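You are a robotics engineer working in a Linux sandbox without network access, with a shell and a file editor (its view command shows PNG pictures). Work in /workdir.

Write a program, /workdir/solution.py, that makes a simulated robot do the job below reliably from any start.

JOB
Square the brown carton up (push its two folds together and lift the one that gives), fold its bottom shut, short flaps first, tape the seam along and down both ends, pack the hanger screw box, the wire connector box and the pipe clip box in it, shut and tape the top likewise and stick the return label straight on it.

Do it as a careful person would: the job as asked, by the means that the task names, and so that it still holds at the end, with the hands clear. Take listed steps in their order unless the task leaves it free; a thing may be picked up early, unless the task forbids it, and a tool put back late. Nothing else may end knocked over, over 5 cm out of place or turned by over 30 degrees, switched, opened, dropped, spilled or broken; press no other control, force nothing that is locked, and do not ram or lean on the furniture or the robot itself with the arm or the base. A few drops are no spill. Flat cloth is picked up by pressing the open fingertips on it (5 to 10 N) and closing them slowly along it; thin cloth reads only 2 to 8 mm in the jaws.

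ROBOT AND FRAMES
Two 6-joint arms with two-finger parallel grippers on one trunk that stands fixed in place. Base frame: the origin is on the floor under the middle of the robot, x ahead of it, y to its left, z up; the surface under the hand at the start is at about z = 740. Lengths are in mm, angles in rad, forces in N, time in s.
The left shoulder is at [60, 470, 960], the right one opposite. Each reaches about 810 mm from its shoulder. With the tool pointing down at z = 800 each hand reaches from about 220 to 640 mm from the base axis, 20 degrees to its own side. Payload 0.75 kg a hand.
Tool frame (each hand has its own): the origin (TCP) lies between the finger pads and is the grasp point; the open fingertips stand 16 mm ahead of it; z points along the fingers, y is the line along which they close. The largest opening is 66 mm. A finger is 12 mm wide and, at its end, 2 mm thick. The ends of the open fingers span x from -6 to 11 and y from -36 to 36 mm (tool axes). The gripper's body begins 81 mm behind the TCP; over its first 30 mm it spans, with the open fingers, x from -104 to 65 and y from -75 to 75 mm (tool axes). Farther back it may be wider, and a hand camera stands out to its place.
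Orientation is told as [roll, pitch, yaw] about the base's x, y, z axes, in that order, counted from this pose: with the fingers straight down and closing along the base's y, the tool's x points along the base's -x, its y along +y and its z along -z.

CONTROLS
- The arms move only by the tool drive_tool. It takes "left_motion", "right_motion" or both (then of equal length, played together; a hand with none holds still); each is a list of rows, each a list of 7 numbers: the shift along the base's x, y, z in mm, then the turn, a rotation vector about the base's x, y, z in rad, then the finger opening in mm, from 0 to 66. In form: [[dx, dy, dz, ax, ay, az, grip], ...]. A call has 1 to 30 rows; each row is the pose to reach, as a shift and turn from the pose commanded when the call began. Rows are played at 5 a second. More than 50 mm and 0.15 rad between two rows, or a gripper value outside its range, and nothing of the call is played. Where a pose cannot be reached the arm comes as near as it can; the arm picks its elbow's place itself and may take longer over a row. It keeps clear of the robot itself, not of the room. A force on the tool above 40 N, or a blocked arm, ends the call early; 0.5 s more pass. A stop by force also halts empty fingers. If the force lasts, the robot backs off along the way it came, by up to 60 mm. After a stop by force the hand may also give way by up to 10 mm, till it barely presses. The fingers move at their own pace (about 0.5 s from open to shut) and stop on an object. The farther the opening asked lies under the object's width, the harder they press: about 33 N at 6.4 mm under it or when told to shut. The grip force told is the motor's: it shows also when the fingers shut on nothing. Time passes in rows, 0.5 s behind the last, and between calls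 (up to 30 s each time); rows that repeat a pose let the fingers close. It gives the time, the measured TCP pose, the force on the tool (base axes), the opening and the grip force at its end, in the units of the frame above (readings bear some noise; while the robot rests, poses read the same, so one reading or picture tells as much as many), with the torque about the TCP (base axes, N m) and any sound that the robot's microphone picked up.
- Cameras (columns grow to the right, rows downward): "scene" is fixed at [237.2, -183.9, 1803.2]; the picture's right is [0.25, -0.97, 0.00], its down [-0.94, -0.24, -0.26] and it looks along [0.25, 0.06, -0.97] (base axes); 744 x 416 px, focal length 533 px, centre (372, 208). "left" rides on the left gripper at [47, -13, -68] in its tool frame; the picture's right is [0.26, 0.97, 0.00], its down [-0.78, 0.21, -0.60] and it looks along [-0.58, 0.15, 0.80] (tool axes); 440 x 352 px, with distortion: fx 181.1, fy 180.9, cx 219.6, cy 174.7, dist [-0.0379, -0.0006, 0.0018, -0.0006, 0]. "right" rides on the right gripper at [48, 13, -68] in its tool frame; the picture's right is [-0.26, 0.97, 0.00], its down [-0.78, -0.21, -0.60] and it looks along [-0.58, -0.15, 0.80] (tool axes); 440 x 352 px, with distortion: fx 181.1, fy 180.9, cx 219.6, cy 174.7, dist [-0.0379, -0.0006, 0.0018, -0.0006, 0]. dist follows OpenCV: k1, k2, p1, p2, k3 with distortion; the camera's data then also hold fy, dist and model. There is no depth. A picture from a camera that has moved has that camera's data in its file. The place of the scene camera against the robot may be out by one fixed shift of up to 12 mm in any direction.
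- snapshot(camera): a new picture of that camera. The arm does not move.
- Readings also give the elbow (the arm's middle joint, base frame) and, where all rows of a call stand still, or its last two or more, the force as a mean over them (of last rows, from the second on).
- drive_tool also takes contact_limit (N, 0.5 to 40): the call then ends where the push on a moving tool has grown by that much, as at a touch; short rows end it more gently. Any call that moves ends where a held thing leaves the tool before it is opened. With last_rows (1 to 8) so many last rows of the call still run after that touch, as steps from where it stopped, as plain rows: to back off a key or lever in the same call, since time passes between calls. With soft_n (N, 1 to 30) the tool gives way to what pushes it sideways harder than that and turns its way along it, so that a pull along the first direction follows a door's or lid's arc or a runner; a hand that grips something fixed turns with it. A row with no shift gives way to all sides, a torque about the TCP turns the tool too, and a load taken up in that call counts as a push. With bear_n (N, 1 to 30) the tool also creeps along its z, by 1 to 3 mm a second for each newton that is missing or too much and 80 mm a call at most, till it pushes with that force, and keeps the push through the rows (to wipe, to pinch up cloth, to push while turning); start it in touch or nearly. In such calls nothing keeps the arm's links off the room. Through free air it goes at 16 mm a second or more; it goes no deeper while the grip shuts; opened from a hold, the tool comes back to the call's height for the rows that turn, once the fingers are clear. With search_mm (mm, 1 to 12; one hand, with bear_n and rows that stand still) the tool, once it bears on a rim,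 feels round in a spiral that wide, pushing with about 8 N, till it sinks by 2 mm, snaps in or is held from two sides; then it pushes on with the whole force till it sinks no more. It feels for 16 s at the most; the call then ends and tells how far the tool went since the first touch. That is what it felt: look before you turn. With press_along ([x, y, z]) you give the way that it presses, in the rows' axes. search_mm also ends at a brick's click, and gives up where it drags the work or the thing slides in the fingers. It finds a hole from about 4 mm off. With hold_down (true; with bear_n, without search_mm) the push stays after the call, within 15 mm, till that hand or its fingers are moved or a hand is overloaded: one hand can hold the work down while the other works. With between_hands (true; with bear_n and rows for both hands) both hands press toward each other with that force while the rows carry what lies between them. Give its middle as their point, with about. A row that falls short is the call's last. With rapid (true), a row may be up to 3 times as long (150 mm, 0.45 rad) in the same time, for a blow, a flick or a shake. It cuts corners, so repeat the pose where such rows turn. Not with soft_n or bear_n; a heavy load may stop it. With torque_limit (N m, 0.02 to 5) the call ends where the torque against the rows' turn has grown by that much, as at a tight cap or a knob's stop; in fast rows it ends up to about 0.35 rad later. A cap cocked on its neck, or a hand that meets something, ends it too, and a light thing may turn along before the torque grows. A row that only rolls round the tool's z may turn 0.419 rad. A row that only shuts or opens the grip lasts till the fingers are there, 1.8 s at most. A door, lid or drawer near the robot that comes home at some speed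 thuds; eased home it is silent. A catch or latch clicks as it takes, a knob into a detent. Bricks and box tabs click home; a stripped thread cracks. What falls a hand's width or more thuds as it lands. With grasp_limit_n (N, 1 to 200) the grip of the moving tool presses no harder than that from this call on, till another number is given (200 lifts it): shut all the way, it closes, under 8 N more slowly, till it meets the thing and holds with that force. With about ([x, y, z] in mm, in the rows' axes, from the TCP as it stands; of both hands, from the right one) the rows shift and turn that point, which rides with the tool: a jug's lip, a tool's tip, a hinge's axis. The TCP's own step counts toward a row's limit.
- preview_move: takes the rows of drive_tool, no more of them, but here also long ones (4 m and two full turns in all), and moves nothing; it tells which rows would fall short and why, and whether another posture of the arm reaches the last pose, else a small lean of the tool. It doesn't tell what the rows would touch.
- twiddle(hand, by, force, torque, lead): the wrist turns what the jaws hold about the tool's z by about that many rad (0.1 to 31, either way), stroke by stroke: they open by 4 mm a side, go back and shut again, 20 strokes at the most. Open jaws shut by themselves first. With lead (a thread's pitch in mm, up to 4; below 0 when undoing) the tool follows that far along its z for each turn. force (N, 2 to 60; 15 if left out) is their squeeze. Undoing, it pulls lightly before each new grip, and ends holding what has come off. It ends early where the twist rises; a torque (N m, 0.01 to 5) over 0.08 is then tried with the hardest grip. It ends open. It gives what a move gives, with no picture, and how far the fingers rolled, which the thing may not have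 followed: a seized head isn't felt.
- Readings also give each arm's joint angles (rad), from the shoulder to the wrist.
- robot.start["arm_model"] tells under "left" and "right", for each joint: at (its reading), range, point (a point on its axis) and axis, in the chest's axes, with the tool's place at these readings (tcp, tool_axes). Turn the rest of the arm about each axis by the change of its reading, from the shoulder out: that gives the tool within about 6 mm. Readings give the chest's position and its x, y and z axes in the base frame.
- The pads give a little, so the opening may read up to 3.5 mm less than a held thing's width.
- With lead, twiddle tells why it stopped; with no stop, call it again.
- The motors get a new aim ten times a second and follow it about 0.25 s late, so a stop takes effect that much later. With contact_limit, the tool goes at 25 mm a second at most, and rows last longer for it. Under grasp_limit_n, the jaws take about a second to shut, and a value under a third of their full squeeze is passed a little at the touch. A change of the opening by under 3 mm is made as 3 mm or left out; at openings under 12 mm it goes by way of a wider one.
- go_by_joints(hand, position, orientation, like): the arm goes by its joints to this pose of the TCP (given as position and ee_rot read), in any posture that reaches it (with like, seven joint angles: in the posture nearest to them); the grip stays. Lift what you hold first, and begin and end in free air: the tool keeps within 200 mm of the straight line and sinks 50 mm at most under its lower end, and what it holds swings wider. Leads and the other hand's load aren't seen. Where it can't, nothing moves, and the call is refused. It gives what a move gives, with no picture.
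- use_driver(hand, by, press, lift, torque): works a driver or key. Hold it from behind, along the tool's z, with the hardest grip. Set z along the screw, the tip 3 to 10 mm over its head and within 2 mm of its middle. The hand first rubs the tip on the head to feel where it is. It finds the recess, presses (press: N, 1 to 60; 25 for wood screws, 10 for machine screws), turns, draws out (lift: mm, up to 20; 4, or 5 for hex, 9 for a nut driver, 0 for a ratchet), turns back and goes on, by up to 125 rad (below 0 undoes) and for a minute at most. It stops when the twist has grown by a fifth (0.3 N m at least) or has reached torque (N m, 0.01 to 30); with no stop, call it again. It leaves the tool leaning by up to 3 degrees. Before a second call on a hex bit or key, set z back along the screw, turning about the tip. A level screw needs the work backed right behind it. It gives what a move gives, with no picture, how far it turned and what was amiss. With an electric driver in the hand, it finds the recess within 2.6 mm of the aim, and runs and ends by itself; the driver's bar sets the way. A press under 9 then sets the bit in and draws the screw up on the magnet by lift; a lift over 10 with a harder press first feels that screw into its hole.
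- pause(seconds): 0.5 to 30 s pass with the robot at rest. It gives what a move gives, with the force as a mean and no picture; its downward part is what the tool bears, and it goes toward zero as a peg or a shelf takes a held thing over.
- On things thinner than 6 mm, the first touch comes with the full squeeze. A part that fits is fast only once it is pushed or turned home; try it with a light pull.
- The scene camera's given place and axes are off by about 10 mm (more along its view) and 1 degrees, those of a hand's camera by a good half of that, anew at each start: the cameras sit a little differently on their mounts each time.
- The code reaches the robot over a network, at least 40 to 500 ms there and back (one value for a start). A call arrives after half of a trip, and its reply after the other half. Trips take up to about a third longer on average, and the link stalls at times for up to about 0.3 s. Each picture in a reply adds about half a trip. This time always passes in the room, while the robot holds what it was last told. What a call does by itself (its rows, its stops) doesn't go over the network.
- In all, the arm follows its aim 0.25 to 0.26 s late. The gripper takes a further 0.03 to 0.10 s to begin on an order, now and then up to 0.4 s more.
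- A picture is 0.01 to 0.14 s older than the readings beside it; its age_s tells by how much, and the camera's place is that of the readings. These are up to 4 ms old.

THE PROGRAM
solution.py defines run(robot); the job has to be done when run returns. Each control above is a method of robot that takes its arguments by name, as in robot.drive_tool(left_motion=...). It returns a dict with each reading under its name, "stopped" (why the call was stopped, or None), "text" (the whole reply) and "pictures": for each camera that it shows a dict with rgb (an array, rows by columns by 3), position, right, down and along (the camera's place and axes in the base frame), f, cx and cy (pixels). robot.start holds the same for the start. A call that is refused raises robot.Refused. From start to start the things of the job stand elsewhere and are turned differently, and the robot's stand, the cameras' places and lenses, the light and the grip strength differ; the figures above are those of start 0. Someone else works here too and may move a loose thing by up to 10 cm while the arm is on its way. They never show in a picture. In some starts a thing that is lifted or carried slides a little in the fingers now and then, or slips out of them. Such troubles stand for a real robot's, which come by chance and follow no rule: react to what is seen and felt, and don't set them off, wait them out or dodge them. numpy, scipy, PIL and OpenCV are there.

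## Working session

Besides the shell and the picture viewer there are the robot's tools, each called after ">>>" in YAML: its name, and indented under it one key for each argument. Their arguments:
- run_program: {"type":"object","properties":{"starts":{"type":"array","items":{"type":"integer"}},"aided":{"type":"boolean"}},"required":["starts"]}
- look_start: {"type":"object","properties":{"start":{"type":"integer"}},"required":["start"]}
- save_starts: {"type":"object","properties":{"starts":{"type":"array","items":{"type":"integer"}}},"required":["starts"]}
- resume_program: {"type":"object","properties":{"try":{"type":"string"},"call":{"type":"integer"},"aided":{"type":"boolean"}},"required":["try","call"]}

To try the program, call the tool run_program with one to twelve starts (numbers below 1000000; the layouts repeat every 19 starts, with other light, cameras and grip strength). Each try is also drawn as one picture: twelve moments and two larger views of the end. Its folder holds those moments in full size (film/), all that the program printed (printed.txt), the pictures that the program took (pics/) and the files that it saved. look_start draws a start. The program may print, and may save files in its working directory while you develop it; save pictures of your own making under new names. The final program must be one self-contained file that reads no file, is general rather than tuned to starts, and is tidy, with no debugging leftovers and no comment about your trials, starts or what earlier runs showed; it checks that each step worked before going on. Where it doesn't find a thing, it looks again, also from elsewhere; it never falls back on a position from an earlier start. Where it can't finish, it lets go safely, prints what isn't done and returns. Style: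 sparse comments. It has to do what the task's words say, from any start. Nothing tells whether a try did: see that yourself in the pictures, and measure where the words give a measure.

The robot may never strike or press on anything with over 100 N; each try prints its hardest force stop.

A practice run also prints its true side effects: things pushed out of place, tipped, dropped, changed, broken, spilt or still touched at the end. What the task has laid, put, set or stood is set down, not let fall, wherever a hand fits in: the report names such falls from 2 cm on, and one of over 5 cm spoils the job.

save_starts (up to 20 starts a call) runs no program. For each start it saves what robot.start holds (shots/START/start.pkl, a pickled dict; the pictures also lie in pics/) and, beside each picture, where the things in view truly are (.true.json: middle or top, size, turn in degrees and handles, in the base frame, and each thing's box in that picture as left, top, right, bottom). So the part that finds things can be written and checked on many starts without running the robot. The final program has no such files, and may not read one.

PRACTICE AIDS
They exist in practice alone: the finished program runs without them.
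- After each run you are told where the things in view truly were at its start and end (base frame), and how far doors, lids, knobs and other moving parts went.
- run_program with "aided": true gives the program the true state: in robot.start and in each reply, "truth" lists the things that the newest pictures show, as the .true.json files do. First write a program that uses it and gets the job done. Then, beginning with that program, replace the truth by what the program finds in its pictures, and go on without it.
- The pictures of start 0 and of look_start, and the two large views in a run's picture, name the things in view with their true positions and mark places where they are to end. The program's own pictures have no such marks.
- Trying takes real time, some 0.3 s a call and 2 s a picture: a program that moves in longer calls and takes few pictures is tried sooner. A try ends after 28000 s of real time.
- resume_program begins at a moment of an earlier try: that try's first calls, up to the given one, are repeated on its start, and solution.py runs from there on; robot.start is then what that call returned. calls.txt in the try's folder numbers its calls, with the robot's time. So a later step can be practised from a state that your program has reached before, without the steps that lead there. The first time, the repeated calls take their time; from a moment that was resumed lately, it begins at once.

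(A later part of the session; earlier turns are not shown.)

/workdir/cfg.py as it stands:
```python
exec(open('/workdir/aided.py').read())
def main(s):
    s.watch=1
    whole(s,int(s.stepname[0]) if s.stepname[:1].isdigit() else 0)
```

```bash
cd /workdir && ls runs/140_start1005 && ls runs/140_start1005/pics | wc -l && ls runs/140_start1005/pics | tail -30 && tail -60 runs/140_start1005/calls.txt | cut -c1-200
```

```text
calls.txt
film
film.png
pics
printed.txt
solution.py
324
808_scene.json
808_scene.png
810_left.json
810_left.png
813_right.json
813_right.png
819_scene.json
819_scene.png
820_scene.json
820_scene.png
822_left.json
822_left.png
825_right.json
825_right.png
831_scene.json
831_scene.png
832_scene.json
832_scene.png
834_left.json
834_left.png
837_right.json
837_right.png
843_scene.json
843_scene.png
844_scene.json
844_scene.png
846_left.json
846_left.png
849_right.json
849_right.png
762 1302.2 s snapshot
763 1303.2 s snapshot
764 1307.3 s drive_tool
765 1307.3 s snapshot
766 1310.8 s drive_tool
767 1315.2 s drive_tool
768 1315.2 s snapshot
769 1319.3 s drive_tool
770 1320.5 s drive_tool
771 1321.2 s drive_tool
772 1322.1 s go_by_joints
773 1322.9 s go_by_joints
774 1322.9 s snapshot
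775 1324.0 s snapshot
776 1328.1 s drive_tool
777 1328.2 s snapshot
778 1331.7 s drive_tool
779 1336.1 s drive_tool
780 1336.2 s snapshot
781 1340.2 s drive_tool
782 1341.5 s drive_tool
783 1342.3 s drive_tool
784 1343.1 s go_by_joints
785 1343.9 s go_by_joints
786 1343.9 s snapshot
787 1345.0 s snapshot
788 1349.1 s drive_tool
789 1349.2 s snapshot
790 1352.6 s drive_tool
791 1357.0 s drive_tool
792 1357.1 s snapshot
793 1361.1 s drive_tool
794 1362.4 s drive_tool
795 1363.2 s drive_tool
796 1364.0 s go_by_joints
797 1364.8 s go_by_joints
798 1364.8 s snapshot
799 1365.9 s snapshot
800 1370.0 s drive_tool
801 1370.1 s snapshot
802 1373.5 s drive_tool
803 1377.9 s drive_tool
804 1378.0 s snapshot
805 1382.0 s drive_tool
806 1383.3 s drive_tool
807 1384.0 s drive_tool
808 1384.9 s go_by_joints
809 1385.7 s go_by_joints
810 1385.7 s snapshot
811 1386.8 s snapshot
812 1390.8 s drive_tool
813 1390.9 s snapshot
814 1394.4 s drive_tool
815 1398.8 s drive_tool
816 1398.9 s snapshot
817 1402.9 s drive_tool
818 1404.2 s drive_tool
819 1404.9 s drive_tool
820 1405.7 s go_by_joints
821 1406.5 s go_by_joints
```

```bash
cd /workdir && sed -n '/def find_label/,$p' src/c_core.py | head -120; cat src/b_world.py
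```

```text
def find_label(view, fits):
    share, x = search(view, lambda view, *x: feeder_faces(*x), vec(520, 0, LABEL_HEIGHT), 760, range(-90, 91, 10), fits)
    return Thing((x[0], x[1], LABEL_HEIGHT), x[2]) if share > .35 else None


def find_stuck_label(view, k):
    """The label on the carton's top, in the carton's frame."""
    top = k.c[2] + TOP_FACE
    share, x = search(view, lambda view, x, y, az: label_faces(Thing((x, y, top), az)), level(k.c, top), 400,
                      k.az + np.arange(-30, 31, 6), lambda p: np.all(abs(k.local(p)[..., :2] - (0, LABEL_PLACE)) < (70, 30), -1), True)
    return Thing(k.local(vec(x[0], x[1], top)), wrap(x[2] - k.az, 180)) if share > .45 else None


def fit_held_label(view, tip, az):
    """How the drooping label lies in the fingers: along, across and turned."""
    view = paint_view(view.facing(tip + 40 * heading(az), 300, 1.5))

    def faces(along, across, skew):
        k = Thing(Thing(tip, az).at(along, across), az + skew)
        return [(np.array([k.at(s * cos(DROOP), f * LABEL[1] / 2, -s * sin(DROOP)) for s, f in ((0, -1), (97, -1), (97, 1), (0, 1))]),
                 WHITE, True)]

    x = max((maximise(lambda x: view.score(faces(*x)), (0, 0, skew), (6, 6, 6), 10, 24) for skew in (-20, 0, 20)),
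            key=lambda fit: fit[0])[1]
    log('   label share', '%.2f' % view.share(faces(*x)), x)
    return x if view.share(faces(*x)) > .3 else None


def find_gun(view):
    share, x = search(view, lambda view, *x: gun_faces(view, *lying_gun(*x)), vec(420, -620, TABLE + 50), 900, range(-60, 61, 6),
                      lambda p: p[..., 1] < -300)
    return Thing(Thing((x[0], x[1], TABLE), x[2]).at(93, -17), x[2], GUN) if share > .4 else None


def taped(views, k, side):
    """Whether tape runs from the seam's middle down one end: there the card's colour changes in one picture at least."""
    top = [(e, TOP_FACE) for e in range(0, 116, 10)]
    track = top + [(LENGTH / 2 + CARD, TOP_FACE - down) for down in range(13, 38, 8)]
    points = np.array([[k.at(side * e, f, z) for f in (-42, -38, -34, -15, -11, -7, 7, 11, 15, 34, 38, 42)] for e, z in track])
    change = np.zeros(len(track))
    for view in views:
        tones = view.sample(view.tones(1.2).transpose(1, 2, 0).copy(), points)
        left, on, right = np.median(tones[:, :3], 1), np.median(tones[:, 3:9], 1), np.median(tones[:, 9:], 1)
        shows = (tones[..., 0].min(1) > 3) & ((np.arange(len(track)) < len(top)) | (view.eye[2] < k.c[2] + 300))
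        seen = np.min([np.linalg.norm((on - beside) * (.5, 1, 1), axis=1) for beside in (left, right)], 0)
        log('   tape', side, np.rint(100 * seen * shows).astype(int))
        change = np.maximum(change, shows * seen)
    bare = change < np.where(np.arange(len(track)) < len(top), .09, .06)
    return not np.any(bare[1:] & bare[:-1]) and not bare[len(top)]


def find_edges(scene, close):
    """The table's near edge (x) and left edge (y); the hand's picture fills in where the other ends or is hidden."""
    points = ground()
    x, y = points[0, :, 0], points[:, 0, 1]
    middle = (abs(points[..., 0] - 460) < 120) & (abs(points[..., 1] - 80) < 150)

    def wood_in(view):
        light, red, yellow = (view.sample(tone, points) for tone in view.tones(1.))
        warm = red + yellow
        return np.uint8((warm > .5 * np.percentile(warm[middle], 85)) & (light > np.percentile(light[middle], 70) - .6))

    wood = wood_in(scene) | cv2.erode(wood_in(close), disc(4))
    edge = x[np.cumsum(.35 - wood[(y > -150) & (y < 200)].mean(0)).argmax()]
    return edge, y[np.cumsum((wood[:, (x > edge + 15) & (x < edge + 300)].mean(1) - .3) * (y > 0)).argmax()]


def hanging_gun(hand, pose, lean, along, across, aside):
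    """The gun's frame in a hand: it swings between the fingertips by lean, and its handle's middle lies off them."""
    p, R = pose
    u, v = sin(lean) * R[:, 0] + cos(lean) * R[:, 2], -SIDE[hand] * R[:, 1]
    axes = np.stack([u, v, np.cross(u, v)], 1)
    return p + TIP * R[:, 2] + axes @ vec(along, across, aside), axes


def fit_hanging(views, hand, pose, guess):
    middle = hanging_gun(hand, pose, *guess)
    views = [paint_view(view.facing(middle[0] + 100 * middle[1][:, 0], 480, 1.8)) for view in views]

    def score(x):
        frame = hanging_gun(hand, pose, *x)
        return sum(view.score(gun_faces(view, *frame)) for view in views) - 12 * np.sum(((x - guess) / (8, 5, 5, 4)) ** 2)

    x = max((maximise(score, guess + (d, 0, 0, 0), (5, 5, 5, 3), 10, 24) for d in (-14, 0, 14)), key=lambda fit: fit[0])[1]
    share = max(view.share(gun_faces(view, *hanging_gun(hand, pose, *x))) for view in views)
    log('   held share', '%.2f' % share, x)
    return x if share > .1 else None


def handle_distance(view, pose):
    """How far from the right hand's camera the gun hangs in the fingers, from the width of its handle."""
    p, R = pose
    _, red, yellow = view.tones()
    points = p + TIP * R[:, 2] - np.arange(5, 26, 5)[:, None, None] * Z + np.arange(-45, 45, .25)[:, None] * R[:, 1]
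    width = np.median((view.sample(red - yellow, points) > .3).sum(1)) / 4
    return norm((view.eye - p - TIP * R[:, 2])[:2]) * 22 / max(width, 10)
# ---------------------------------------------------------------- the things

LENGTH, WIDTH, WALL, FLAP, CARD = 240., 170., 94., 85., 4.
ON_FLAPS, ON_BOTTOM = TABLE + 135, TABLE + 53
BOXES = {'hanger screw box': (105, 55, 40), 'wire connector box': (85, 52, 40), 'pipe clip box': (80, 50, 36)}
FEEDER, LABEL, GUN = (145, 118, 75), (114, 76), (330, 125, 65)
FLAPS = ('left', 'right', 'front', 'back')
FAR_LIMIT, ROBOT_FRONT = 690., 200.
LABEL_HEIGHT, LABEL_PLACE, DROOP, TOP_FACE = TABLE + 75, -41., 31, 54.
# Balls (x, y, z, radius) that wrap the open hand, in its tool frame.
HAND_BALLS = np.array([(0, s * y, z, r) for s in (1, -1) for y, z, r in ((36, 12, 5), (42, -12, 12), (48, -50, 22), (55, -97, 22))]
                      + [(45, 0, -85, 22), (-80, 0, -102, 26), (0, 0, -140, 35), (0, 0, -200, 40)], float)


class Thing:
    """Something on the table: e points along it, f across it."""

    def __init__(self, c, az, size=None):
        self.c, self.az, self.size = vec(*c), az, size
        c, s = math.cos(math.radians(az)), math.sin(math.radians(az))
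        self.axes = np.array([[c, s, 0], [s, -c, 0], [0, 0, 1]])
        self.e, self.f = self.axes[:2]

    def at(self, e=0., f=0., z=0.):
        return self.c + e * self.e + f * self.f + z * Z

    def local(self, p):
        return (p - self.c) @ self.axes.T

    def outline(self):
        return np.array([self.at(i * self.size[0] / 2, j * self.size[1] / 2) for i in np.linspace(-1, 1, 9)
                         for j in np.linspace(-1, 1, 5)])

    def distance(self, p):
        d = self.local(p)
        over = np.stack([abs(d[..., 0]) - self.size[0] / 2, abs(d[..., 1]) - self.size[1] / 2,
                         p[..., 2] - TABLE - self.size[2]], -1)
        return np.linalg.norm(np.maximum(over, 0), axis=-1)


TOP = Thing((0, 0, TABLE), 0, (4000, 4000, 0))
PLATFORM = Thing((0, 0, TABLE), 0, (2 * ROBOT_FRONT, 1400, 95))


def gun_parts(gun):
    """Handle, frame and roll."""
    return [Thing(gun.at(e, f), gun.az, size) for e, f, size in ((-93, 17, (135, 32, 48)), (45, 18, (220, 95, 60)), (30, -6, (100, 112, 60)))]


def hand_gap(p, R, things):
    balls = p + HAND_BALLS[:, :3] @ R.T
    return min([(t.distance(balls) - HAND_BALLS[:, 3]).min() for t in things], default=99)


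def flap_point(k, flap, radius, angle, along=0., off=5.):
    """On the outer face of an upper flap of the standing carton; angle 90 is shut."""
    out, half, hinge, side = {'left': (k.e, LENGTH / 2 + 1, 47, k.f), 'right': (-k.e, LENGTH / 2 + 1, 47, k.f),
                              'front': (-k.f, WIDTH / 2 + 1, 51.5, k.e), 'back': (k.f, WIDTH / 2 + 1, 51.5, k.e)}[flap]
    return (k.c + half * out + hinge * Z + along * side + radius * (cos(angle) * Z - sin(angle) * out)
            + off * (cos(angle) * out + sin(angle) * Z))


# What each stage needs round the carton: rectangles (e0, e1, f0, f1) that must be free above a height,
# places (e, f, z) that each wrist must reach, the ends of its middle line, and their good and least distance
# from the table's edge.
FOOT = (-130, 130, -90, 90, 0)
STAGES = {
    'square': dict(free=[(-290, 134, -138, 138, 0), (0, 198, -138, 138, 50), (0, 270, -20, 20, 0),
                         (170, 250, -105, 65, 50), (-430, 0, -40, 40, 0)],
                   left=[(290, 0, 895), (370, 0, 830)], right=[(-70, 0, 1060), (-190, 0, 1110), (-450, 0, 900)],
                   ends=(-300, 150), margin=(42, 17), wish=None),
    'bottom': dict(free=[FOOT, (-290, 290, -30, 30, 45)],
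                   left=[(218, 83, 1150), (221, -115, 1170), (150, 0, 1110)],
                   right=[(-91, -87, 1180), (-87, 46, 1150), (-497, -164, 930), (-340, 0, 875)],
                   ends=(-120, 120), margin=(108, 42), wish=(395, -60, 90)),
    'top': dict(free=[FOOT, (-400, 340, -45, 35, 45)],
                left=[(210, 100, 1040), (221, -115, 1090), (24, 0, 975), (0, -24, 1020), (90, 0, 1160)],
                right=[(-91, -87, 1100), (-87, 46, 1070), (-497, -164, 850), (-340, 0, 815)],
                ends=(-120, 120), margin=(105, 42), wish=(395, 0, 90)),
}


def zone_gaps(centres, az, zones, points):
    """Least distance of points (x, y, top) from the zones, for each carton place."""
    d = points[None, :, :2] - centres[:, None, :2]
    e, f = d @ heading(az)[:2], d @ heading(az - 90)[:2]
    gaps = [np.where(points[:, 2] > TABLE + z, np.maximum(np.maximum(e0 - e, e - e1), np.maximum(f0 - f, f - f1)), 99).min(1)
            for e0, e1, f0, f1, z in zones]
    return np.min(gaps, 0)


def outlines(things):
    return np.array([level(p, TABLE + t.size[2]) for t in things for p in t.outline()])


def place_costs(need, things, edges, now, centres, az, lane=None):
    """How awkward each place of the carton is for a stage; with a lane to keep free, it is slid there."""
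    (edge, left_edge), points = edges, outlines(things)
    wish = need['wish'] or (*now.c[:2], 90)
    cost = (.0005 if lane else .004) * np.sum((centres[:, :2] - wish[:2]) ** 2, 1) + (.05 if lane else .3) * (az - wish[2]) ** 2
    gap = zone_gaps(centres, az, need['free'], points)
    if lane:
        gap = np.minimum(gap, zone_gaps(centres, az, [FOOT], outlines([lane])) + 15)
        for t in .3, .6:
            gap = np.minimum(gap, zone_gaps(now.c + t * (centres - now.c), now.az + t * (az - now.az), [FOOT], points) + 10)
    cost += .25 * np.maximum(0, 40 - gap) ** 2 + 12 * np.maximum(0, 15 - gap) ** 2
    for h in HANDS:
        for e, f, z in need[h]:
            wrist = centres + e * heading(az) + f * heading(az - 90) + z * Z
            cost += np.maximum(0, np.linalg.norm(wrist - SHOULDER[h], axis=1) - 565) ** 2
            cost += (z < 920) * np.maximum(0, ROBOT_FRONT + 100 + f / 2 - wrist[:, 0]) ** 2
    near, far = sorted(end * cos(az) for end in need['ends'])
    for margin, weight in zip(need['margin'], (.6, 12)):
        cost += weight * np.maximum(0, edge + margin - near - centres[:, 0]) ** 2
    cost += np.maximum(0, ROBOT_FRONT + 150 - near / (2 if need['wish'] else 1) - centres[:, 0]) ** 2
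    cost += np.maximum(0, centres[:, 0] + 150 + far - FAR_LIMIT) ** 2
    return cost + .5 * np.maximum(0, centres[:, 1] + (135 if lane else 265) - left_edge) ** 2


def plan_place(need, things, edges, now, lane=None, turns=None):
    """The least cost and its place."""
    centres = np.array([(x, y, 0.) for x in np.arange(330, 560, 5) for y in np.arange(-380, 300 if lane else 120, 10)])
    if turns is None:
        turns = range(70, 111, 10) if lane else range(80, 111, 5) if need['wish'] else range(75, 126, 5)
    costs = np.array([place_costs(need, things, edges, now, centres, az, lane) for az in turns])
    i, j = np.unravel_index(costs.argmin(), costs.shape)
    return costs[i, j], Thing(centres[j], turns[i])


def label_grip(label, skew, roll, back=0):
    return tip_at(label.at(-40) - back * heading(label.az + skew), aim(label.az + skew, 72, roll))


def plan_label(label, things, edges, now):
    """Which hand takes the label, how, and where the carton must stand to let it."""
    plans = []
    for hand, skew, roll in itertools.product(HANDS, (0, 15, -15, 30, -30), (90, -90)):
        s, other = SIDE[hand], HANDS[hand == 'left']
        poses = [label_grip(label, skew, roll, back) for back in (0, 45)]
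        if all(reaches(hand, *pose) for pose in poses):
            p, R = poses[1]
            lane = Thing(p - 105 * R[:, 2] - 20 * R[:, 0], label.az + skew, (200, 170, 100))
            need = {'free': [FOOT, (-330, 330, -45, 35, 45)], 'ends': (-120, 120), 'margin': (92, 42), 'wish': (*now.c[:2], now.az),
                    hand: [(s * (39 + 205 * cos(skew)), LABEL_PLACE - s * 205 * sin(skew), 940), (s * 350, 0, 880)],
                    other: [(-s * 110, LABEL_PLACE, 1005), (-s * 350, 0, 880)]}
            cost, place = plan_place(need, things, edges, now, lane)
            lay = [tip_at(place.at(s * 30, LABEL_PLACE, ON_BOTTOM + 100), aim(place.az + 90 + 90 * s + skew + a, 72, roll)) for a in (-8, 8)]
            cost += 2000 * sum(not reaches(hand, *pose, 700) for pose in lay)
            plans.append((cost + .15 * skew ** 2 + max(0, stretch(hand, *poses[0]) - 565) ** 2, hand, skew, roll, place))
    if not plans:
        raise Failed('the label is out of reach')
    return min(plans, key=lambda plan: plan[0])
```

```bash
cd /workdir && cat mont.py | head -30; ls runs/140_start1005/pics | grep png | tail -48 | head -20; ls runs/140_start1002/pics | grep png | tail -14; tail -50 runs/140_start1002/calls.txt | cut -c1-200 | tr '\n' ';'
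```

```text
import sys, cv2, numpy as np
def mont(files, cols, out, scale=1.0, labels=None):
    ims=[cv2.imread(f) if isinstance(f,str) else f for f in files]
    ims=[cv2.resize(i,None,fx=scale,fy=scale,interpolation=cv2.INTER_CUBIC if scale>1 else cv2.INTER_AREA) for i in ims]
    h=max(i.shape[0] for i in ims); w=max(i.shape[1] for i in ims)
    rows=(len(ims)+cols-1)//cols
    M=np.zeros((rows*h,cols*w,3),np.uint8)
    for k,i in enumerate(ims):
        r,c=divmod(k,cols); M[r*h:r*h+i.shape[0],c*w:c*w+i.shape[1]]=i
        lab=labels[k] if labels else (files[k][-28:] if isinstance(files[k],str) else str(k))
        cv2.putText(M,lab,(c*w+3,r*h+14),cv2.FONT_HERSHEY_SIMPLEX,0.45,(0,255,255),1)
    cv2.imwrite(out,M)
if __name__=='__main__':
    mont(sys.argv[4:],int(sys.argv[2]),sys.argv[1],float(sys.argv[3]))
692_right.png
698_right.png
701_right.png
702_scene.png
715_right.png
716_scene.png
725_right.png
727_scene.png
728_scene.png
730_left.png
731_right.png
733_scene.png
734_scene.png
744_scene.png
746_scene.png
753_scene.png
757_scene.png
761_scene.png
764_scene.png
766_scene.png
936_scene.png
937_scene.png
944_scene.png
945_scene.png
952_scene.png
953_scene.png
960_scene.png
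961_scene.png
968_scene.png
969_scene.png
976_scene.png
977_scene.png
984_scene.png
985_scene.png
914 1808.1 s go_by_joints;915 1809.1 s go_by_joints;916 1809.5 s snapshot;917 1810.8 s snapshot;918 1812.5 s drive_tool;919 1820.9 s drive_tool;920 1823.3 s drive_tool;921 1828.6 s drive_tool;922 1829.7 s go_by_joints;923 1830.7 s go_by_joints;924 1831.1 s snapshot;925 1832.4 s snapshot;926 1834.5 s drive_tool;927 1842.9 s drive_tool;928 1845.2 s drive_tool;929 1850.4 s drive_tool;930 1851.5 s go_by_joints;931 1852.5 s go_by_joints;932 1852.9 s snapshot;933 1854.3 s snapshot;934 1856.3 s drive_tool;935 1864.8 s drive_tool;936 1866.8 s drive_tool;937 1872.0 s drive_tool;938 1873.2 s go_by_joints;939 1874.3 s go_by_joints;940 1874.7 s snapshot;941 1876.1 s snapshot;942 1878.0 s drive_tool;943 1886.6 s drive_tool;944 1888.7 s drive_tool;945 1893.9 s drive_tool;946 1895.1 s go_by_joints;947 1896.1 s go_by_joints;948 1896.5 s snapshot;949 1897.9 s snapshot;950 1899.7 s drive_tool;951 1908.0 s drive_tool;952 1910.1 s drive_tool;953 1915.3 s drive_tool;954 1916.5 s go_by_joints;955 1917.5 s go_by_joints;956 1917.8 s snapshot;957 1919.2 s snapshot;958 1921.0 s drive_tool;959 1929.3 s drive_tool;960 1931.3 s drive_tool;961 1936.6 s drive_tool;962 1937.7 s go_by_joints;963 1938.8 s go_by_joints;
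```

```bash
cd /workdir && ls runs/140_start1002/pics | grep png | tail -42 | head -30 | tr '\n' ' '; P=runs/140_start1005/pics; python3 mont.py v/a.png 2 1.0 $P/734_scene.png $P/744_scene.png $P/746_scene.png $P/753_scene.png $P/757_scene.png $P/761_scene.png $P/764_scene.png $P/766_scene.png
```

```text
813_right.png 823_left.png 824_scene.png 825_scene.png 833_scene.png 835_scene.png 844_scene.png 846_scene.png 861_left.png 862_scene.png 863_right.png 870_right.png 877_right.png 878_scene.png 887_right.png 889_scene.png 890_scene.png 892_left.png 893_right.png 895_scene.png 896_scene.png 906_scene.png 908_scene.png 916_scene.png 921_scene.png 926_scene.png 928_scene.png 931_scene.png 936_scene.png 937_scene.png 
```

View /workdir/v/a.png

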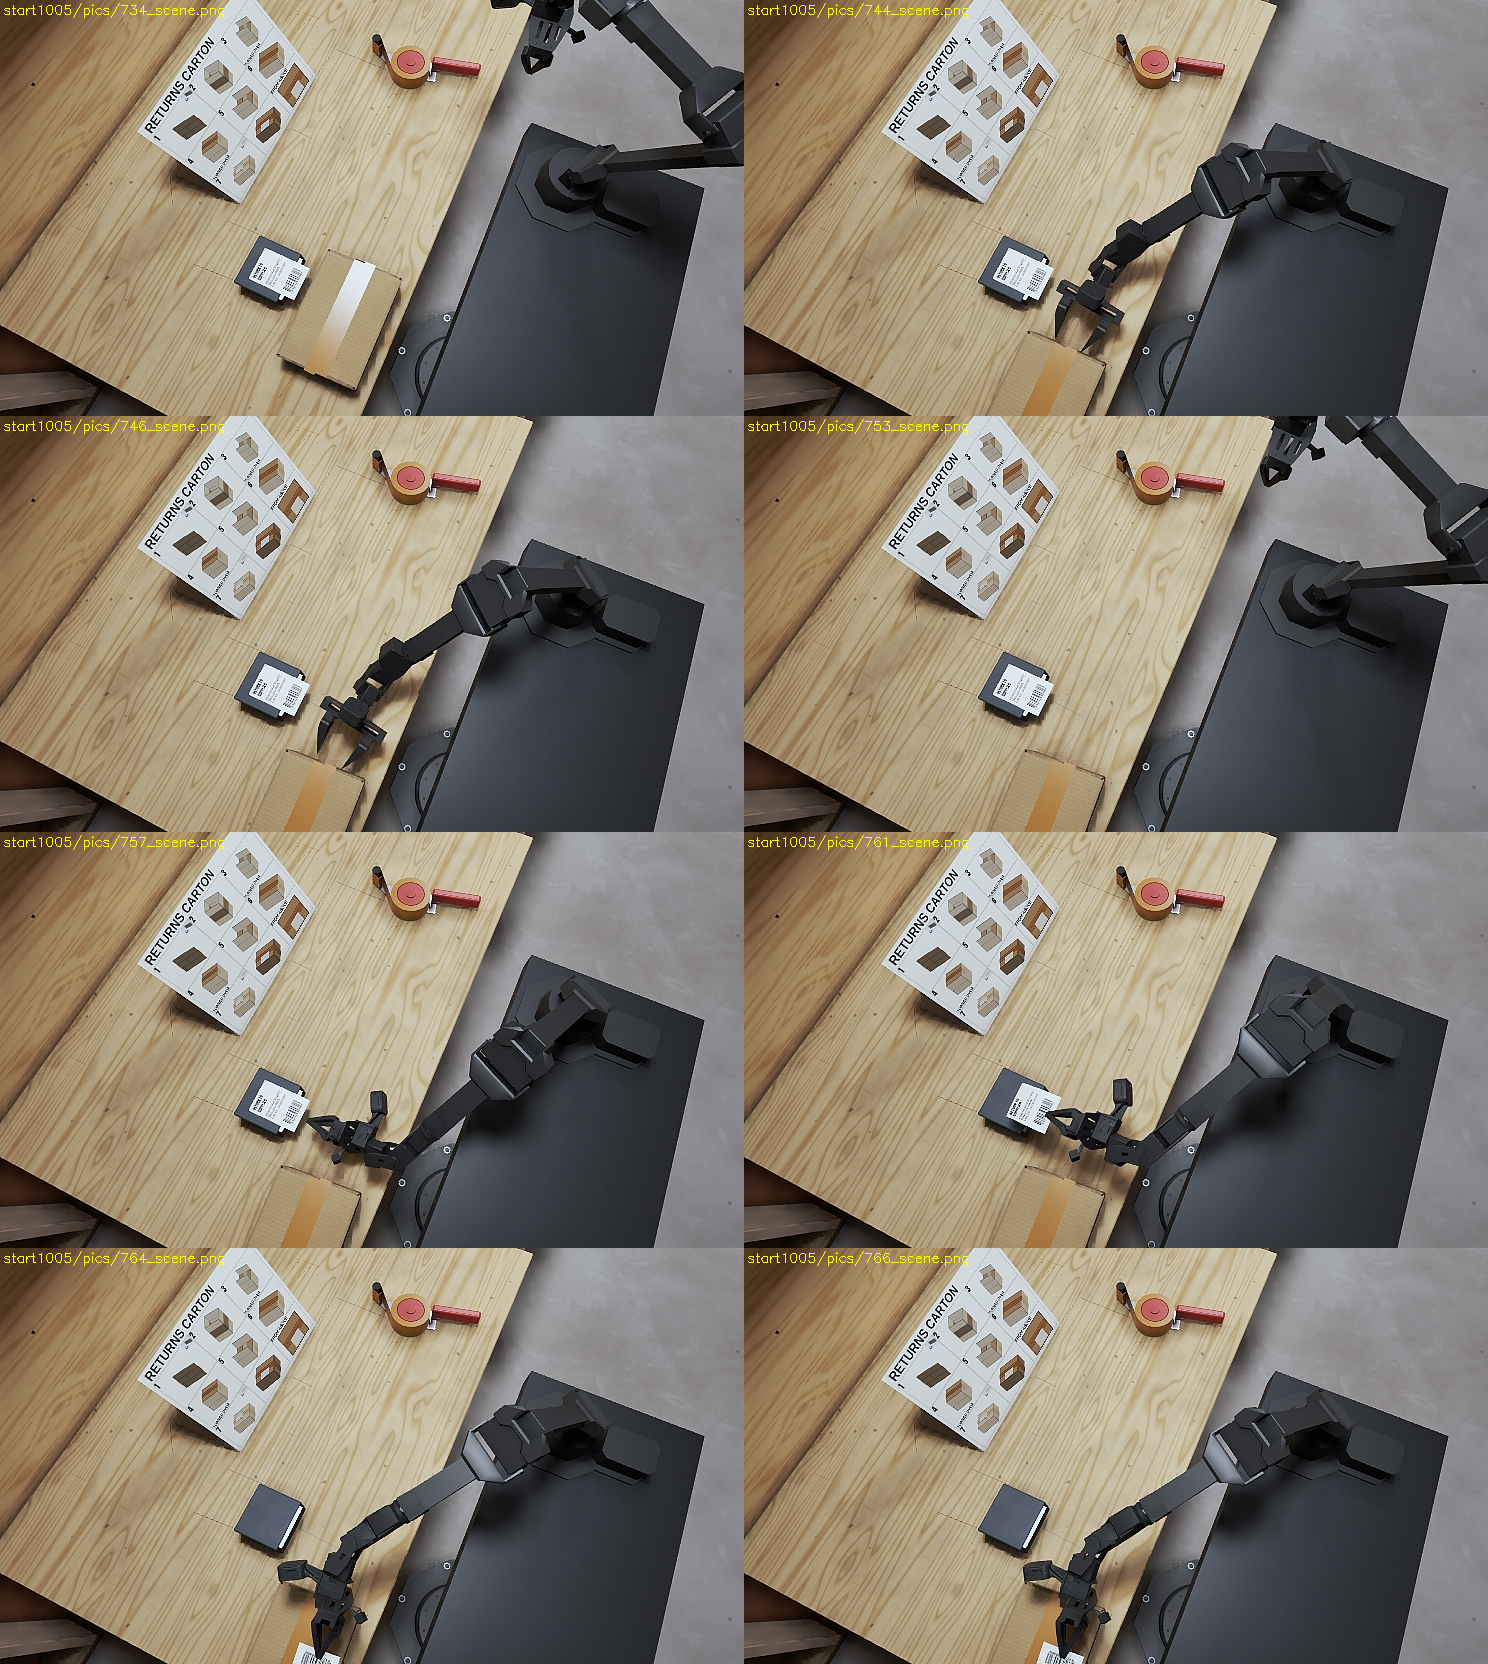

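```bash
cd /workdir && P=runs/140_start1002/pics; python3 mont.py v/a.png 2 1.0 $P/896_scene.png $P/906_scene.png $P/908_scene.png $P/916_scene.png $P/921_scene.png $P/926_scene.png $P/928_scene.png $P/936_scene.png; sed -n '868,915p' runs/140_start1002/calls.txt | cut -c1-100 | tr '\n' ';'; ls runs/140_start1002/film
```

```text
868 1704.8 s snapshot;869 1706.7 s drive_tool;870 1715.2 s drive_tool;871 1716.7 s drive_tool;872 1717.8 s drive_tool;873 1719.5 s drive_tool;874 1721.9 s drive_tool;875 1724.4 s drive_tool;876 1727.4 s drive_tool;877 1728.8 s drive_tool;878 1729.2 s snapshot;879 1732.3 s drive_tool;880 1732.7 s snapshot;881 1735.8 s drive_tool;882 1737.4 s drive_tool;883 1740.0 s drive_tool;884 1742.3 s drive_tool;885 1747.6 s drive_tool;886 1748.8 s go_by_joints;887 1749.8 s go_by_joints;888 1750.2 s snapshot;889 1756.9 s drive_tool;890 1758.0 s drive_tool;891 1759.6 s drive_tool;892 1760.9 s drive_tool;893 1761.3 s snapshot;894 1764.3 s drive_tool;895 1765.5 s drive_tool;896 1767.4 s drive_tool;897 1771.0 s drive_tool;898 1771.3 s snapshot;899 1775.7 s drive_tool;900 1776.0 s snapshot;901 1778.1 s drive_tool;902 1779.1 s drive_tool;903 1779.4 s snapshot;904 1781.4 s drive_tool;905 1785.0 s drive_tool;906 1786.1 s go_by_joints;907 1787.1 s go_by_joints;908 1787.4 s snapshot;909 1789.0 s snapshot;910 1790.8 s drive_tool;911 1799.4 s drive_tool;912 1801.7 s drive_tool;913 1807.0 s drive_tool;914 1808.1 s go_by_joints;915 1809.1 s go_by_joints;00_0s.png
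01_723s.png
02_1058s.png
03_1302s.png
04_1501s.png
05_1638s.png
06_1729s.png
07_1779s.png
08_1811s.png
09_1854s.png
10_1896s.png
11_1939s.png
```

View /workdir/v/a.png

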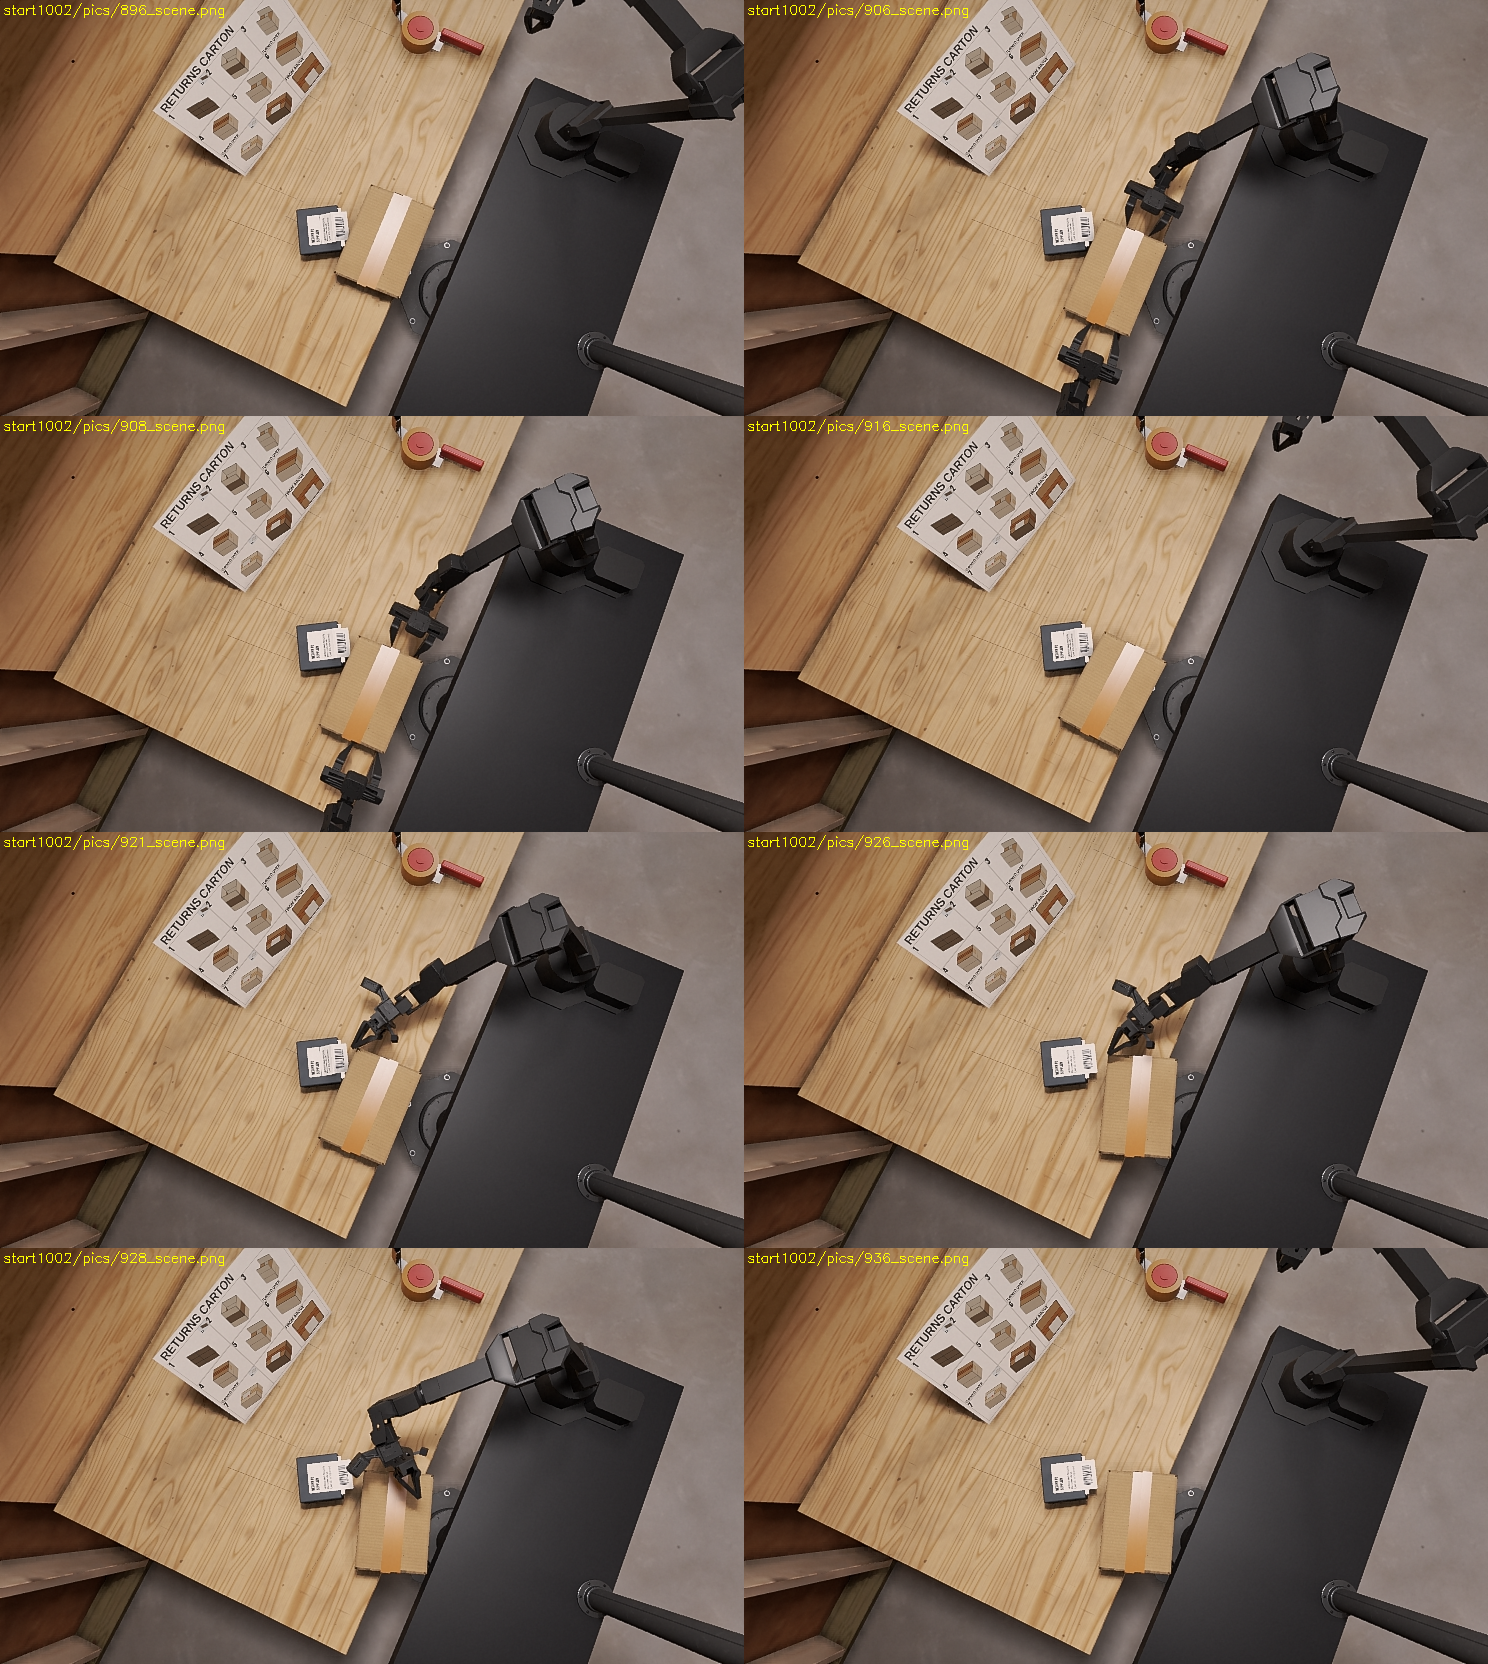

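```bash
cd /workdir && cat tls.py | head -50; echo ------; cat lib.py | head -30; echo -----; cat dev.py; echo ----; sed -n '/def whole/,$p' aided.py
```

```text
from tsq import *
S.I=lambda v:'('+','.join('%.0f'%x for x in v)+')'; S.log=print
for s,c,az in (3,(378,-280),97),(4,(360,-280),92),(6,(340,-343),95),(7,(333,-359),94),(8,(365,-284),89),(14,(360,-320),90),(16,(350,-300),90),(0,(400,-235),90):
    edges,k,lab,feeder,gun=scene(s); j=S.Job.__new__(S.Job); j.edges,j.feeder,j.gun,j.boxes=edges,feeder,gun,{}
    j.lifting_spot(S.Thing((*c,847),az))
------
import numpy as np, json, pickle, cv2, os
from scipy.spatial.transform import Rotation as Rot
np.set_printoptions(precision=2, suppress=True, linewidth=200)
R0=np.diag([-1.,1,-1]); HANDS=('left','right')
V=lambda *a: np.array(a,float)
X,Y,Z=np.eye(3)
def unit(v): v=np.asarray(v,float); return v/np.linalg.norm(v)
def rv(a): return Rot.from_rotvec(np.array(a,float)).as_matrix()
def rlog(R): return Rot.from_matrix(R).as_rotvec()
def rpy(r,p,y): return Rot.from_euler('xyz',[r,p,y]).as_matrix()@R0
def erot(R): return Rot.from_matrix(R@R0).as_euler('xyz')
def frame(z,x=None,y=None):
    z=unit(z)
    if y is None:
        x=unit(x-z*np.dot(x,z)); y=np.cross(z,x)
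    else:
        y=unit(y-z*np.dot(y,z)); x=np.cross(y,z)
    return np.stack([x,y,z],1)
def hd(a): return V(np.cos(a),np.sin(a),0)
LIM=np.array([[-3.054,3.054],[-1.815,1.2217],[.035,3.1067],[-3.054,3.054],[-1.8326,2.199],[-3.054,3.054]])
LU=np.hypot(300,60); AU=np.arctan2(60,300)
MIR=np.diag([1.,-1,1])
def ik(h,p,R,flip=False):
    if h=='left': p=MIR@p; R=MIR@R@MIR
    w=p-199.7*R[:,2]-V(60,-470,960)
    q1=np.arctan2(w[1],w[0]); r=np.hypot(w[0],w[1]); d=np.hypot(r,w[2])
    if d>LU+300-.01: return None
    a=np.arctan2(r,w[2])
    u=a-np.arccos((d*d+LU*LU-9e4)/(2*d*LU)); f=a+np.arccos((d*d+9e4-LU*LU)/(600*d))
    q2=u-AU; q3=f-q2
-----
"""Harness: logging, truth, saving and resuming. Not part of the final program."""
import sys, os, glob, pickle, json, time, traceback, types
import numpy as np
np.set_printoptions(precision=1, suppress=True, linewidth=220)
def source(): return '\n\n'.join(open(f).read() for f in sorted(glob.glob('/workdir/src/[a-z]_*.py')))
def load():
    m=types.ModuleType('sol'); sys.modules['sol']=m
    for f in sorted(glob.glob('/workdir/src/[a-z]_*.py')): exec(compile(open(f).read(),f,'exec'),m.__dict__)
    return m
def key(r): return '%.1f_%.0f_%.0f'%(r['clock'],r['left_position'][0],r['right_position'][0])
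def run(robot):
    import cv2; cv2.setNumThreads(1)
    S=load(); cfg={}
    exec(compile(open('/workdir/cfg.py').read(),'cfg','exec'),S.__dict__)
    logf=open('log.txt','a'); t0=time.time()
    def log(*a): print(*[np.round(x,1) if isinstance(x,(float,np.ndarray)) else x for x in a],file=logf,flush=True)
    S.log=log; S.print=log
    I=lambda v:'('+','.join('%.0f'%x for x in v)+')'
    S.I=I
    class Dev(S.Aided if hasattr(S,'Aided') else S.Job):
        n=0; npic=0; verbose=True
        def call(s,control,**a):
            before={h:s.pose(h) for h in S.HANDS}
            t1=time.time(); c1=s.read['clock']; r=super().call(control,**a); s.n+=1; print(control,len(a.get('left_motion',a.get('right_motion',[]))),'bear_n' in a,round(s.read['clock']-c1,2),round(time.time()-t1,2),file=open('times.txt','a'))
            if 'truth' in r and control=='snapshot':
                s.seen=[t['name'].replace('brown carton ','') for t in r['truth']]
                s.truth={**s.truth,**dict(zip(s.seen,r['truth']))}
            if control=='snapshot':
                s.npic+=1; c=a['camera']; who=[f.name for f in traceback.extract_stack() if f.filename.startswith('/workdir/src') or f.filename=='cfg']
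                pic={k:v for k,v in r['pictures'][c].items() if k!='rgb'}
                import cv2; os.makedirs('p',exist_ok=True); cv2.imwrite(f'p/{s.n:04d}_{c}.png',r['pictures'][c]['rgb'][...,::-1])
                v=S.View.of({**pic,'rgb':r['pictures'][c]['rgb']}); v=v if s.camera is None else v.moved(s.camera[:3],s.camera[3:]) if c=='scene' else v.carried(s.reading(c),s.pose(c),s.errors[c][6:])
                pickle.dump(dict(view=(v.eye,v.axes,v.focal,v.centre),carton=hasattr(s,'carton') and (s.carton.c,s.carton.az),flaps=dict(s.flaps),held=getattr(s,'held',None),pic=pic,truth=r.get('truth'),who=who,pose={h:s.pose(h) for h in S.HANDS},jaws=dict(s.jaws),step=s.stepname),open(f'p/{s.n:04d}_{c}.pkl','wb'))
            if control=='drive_tool':
                ex={k:v for k,v in r.items() if k not in ('clock','stopped','text','pictures','truth','chest position','chest axes') and not k.startswith(('left_','right_')) and 'joints allow' not in k and 'stop' not in k}
                txt=''
                for h in S.HANDS:
                    if h+'_motion' in a:
                        want=s.cmd[h][0]+np.array(a[h+'_motion'][-1][:3])
                        txt+=f" {h[0].upper()}{I(s.pose(h)[0])} lag{I(want-s.pose(h)[0])} F{I(s.force(h))} g{s.opening(h):.0f}"
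                opt=''.join(f' {k[:4]}{v}' for k,v in a.items() if k in('bear_n','contact_limit'))
                bad=(' !!'+r['stopped'][:70] if r['stopped'] else '')+(' '+str(ex)[:150] if ex else '')
                print(f'#{s.n}{txt}{opt}{bad}',file=logf,flush=True)
            return r
    if robot.start['clock']>0:
        want=[float(x) for x in key(robot.start).split('_')]
        fs=sorted([f for f in glob.glob('/workdir/runs/*_start%s/st_*.pkl'%open('/workdir/resume.txt').read().strip()) if np.allclose([float(x) for x in f[:-4].split('_')[-3:]],want,atol=np.array([1.5,12,12]))],key=os.path.getmtime)
        if not fs: raise SystemExit('no state '+key(robot.start))
        job=Dev.__new__(Dev); job.__dict__.update(pickle.load(open(fs[-1],'rb'))); job.robot=robot; job.read=robot.start; job.__dict__.setdefault('unsure',set(S.HANDS))
    else:
        job=Dev(robot); job.truth={t['name'].replace('brown carton ',''):t for t in robot.start.get('truth',[])}; job.seen=list(job.truth); job.stepname=''
    def mark(name):
        job.stepname=name
        pickle.dump({k:v for k,v in job.__dict__.items() if k not in('robot','mark','play')},open(f'st_{job.n}_{key(job.read)}.pkl','wb'))
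        log(f'== {name} @call {job.n} pics {job.npic} clock {job.read["clock"]:.0f} real {time.time()-t0:.0f} cpu {time.process_time():.0f}')
    job.mark=mark
    try: S.main(job)
    except Exception: log(traceback.format_exc()[-900:])
    mark('end')
----
def whole(job,first=0,last=99):
    for i,(words,*step) in list(enumerate(job.steps()))[first:last]:
        job.mark(f'{i} {words}')
        if not job.persist(*step): log('GAVE UP'); job.give_up(); return
    log('ALL DONE')
```

```bash
cd /workdir && grep -l "" runs/13[59]_start*/log.txt | while read f; do s=$(echo $f | sed 's/.*start\([0-9]*\).*/\1/'); echo "$s L$((s%19)) $(grep -iE '^(left|right) -?[0-9]+ -?90' $f | head -2| tr '\n' ' ') $(grep -E 'SLIDE' $f | tail -1) $(grep nearer $f|head -1)"; done; grep -n -i "edges" runs/139_start109/log.txt | head
```

```text
88 L12 right 0 90 [370. 210.   0.] 90  SLIDE from (403,207,793) 99 to (370,210,793) 90 
89 L13 right 0 90 [370. 190.   0.] 90  SLIDE from (428,184,793) 99 to (370,190,793) 90 
90 L14 right 0 90 [330. 160.   0.] 90  SLIDE from (360,157,793) 92 to (330,160,793) 90 
91 L15 left -15 -90 [ 380. -190.    0.] 90 left 0 -90 [ 450. -180.    0.] 80  SLIDE from (466,-189,793) 75 to (450,-180,793) 80 
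92 L16 left 0 -90 [ 350. -240.    0.] 90  SLIDE from (354,-7,793) 97 to (350,-240,793) 90 
93 L17  SLIDE from (446,-1,793) 85 to (390,0,793) 90 
94 L18 left 0 -90 [ 425. -150.    0.] 90  SLIDE from (425,14,793) 92 to (425,-150,793) 90 
95 L0 right 15 90 [395. 170.   0.] 90  SLIDE from (397,13,793) 91 to (395,170,793) 90 
96 L1   
97 L2   
98 L3  SLIDE from (418,-1,793) 87 to (390,0,793) 90 
99 L4 right 0 90 [390. 170.   0.] 90  SLIDE from (399,5,793) 91 to (390,170,793) 90 
100 L5 left 0 -90 [ 425. -140.    0.] 90  SLIDE from (427,6,793) 89 to (425,-140,793) 90 nearer 0
101 L6 right 0 90 [350.  90.   0.] 90  SLIDE from (368,49,793) 98 to (350,90,793) 90 nearer 0
102 L7 right 15 90 [365. 100.   0.] 90  SLIDE from (365,-29,793) 95 to (365,100,793) 90 nearer 0
103 L8 right 0 90 [390. 220.   0.] 90  SLIDE from (356,219,793) 93 to (390,220,793) 90 nearer 0
104 L9 left 0 -90 [ 380. -160.    0.] 90  SLIDE from (391,-3,793) 91 to (380,-160,793) 90 nearer 0
105 L10 left 0 -90 [ 375. -140.    0.] 90  SLIDE from (403,9,793) 90 to (375,-140,793) 90 nearer 0
106 L11 left 0 -90 [ 430. -100.    0.] 90  SLIDE from (432,10,793) 90 to (430,-100,793) 90 nearer 0
107 L12 right 0 90 [375. 200.   0.] 90  SLIDE from (389,11,793) 90 to (375,200,793) 90 nearer 0
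108 L13 right 0 90 [370. 190.   0.] 90  SLIDE from (392,11,793) 92 to (370,190,793) 90 nearer 0
109 L14 right 0 90 [340. 260.   0.] 90  SLIDE from (328,-46,793) 97 to (340,260,793) 90 nearer 0
110 L15 left 0 -90 [ 385. -220.    0.] 90  SLIDE from (407,6,793) 92 to (385,-220,793) 90 nearer 0
111 L16 left 0 -90 [ 350. -240.    0.] 90  SLIDE from (350,-18,793) 96 to (350,-240,793) 90 nearer 0
25:  edges (272,394) carton (438,-267,744) 75 label (501,-7,815) 29 gun (474,-650,740) -2 ['(346,93)', '(469,203)', '(361,-29)']
```

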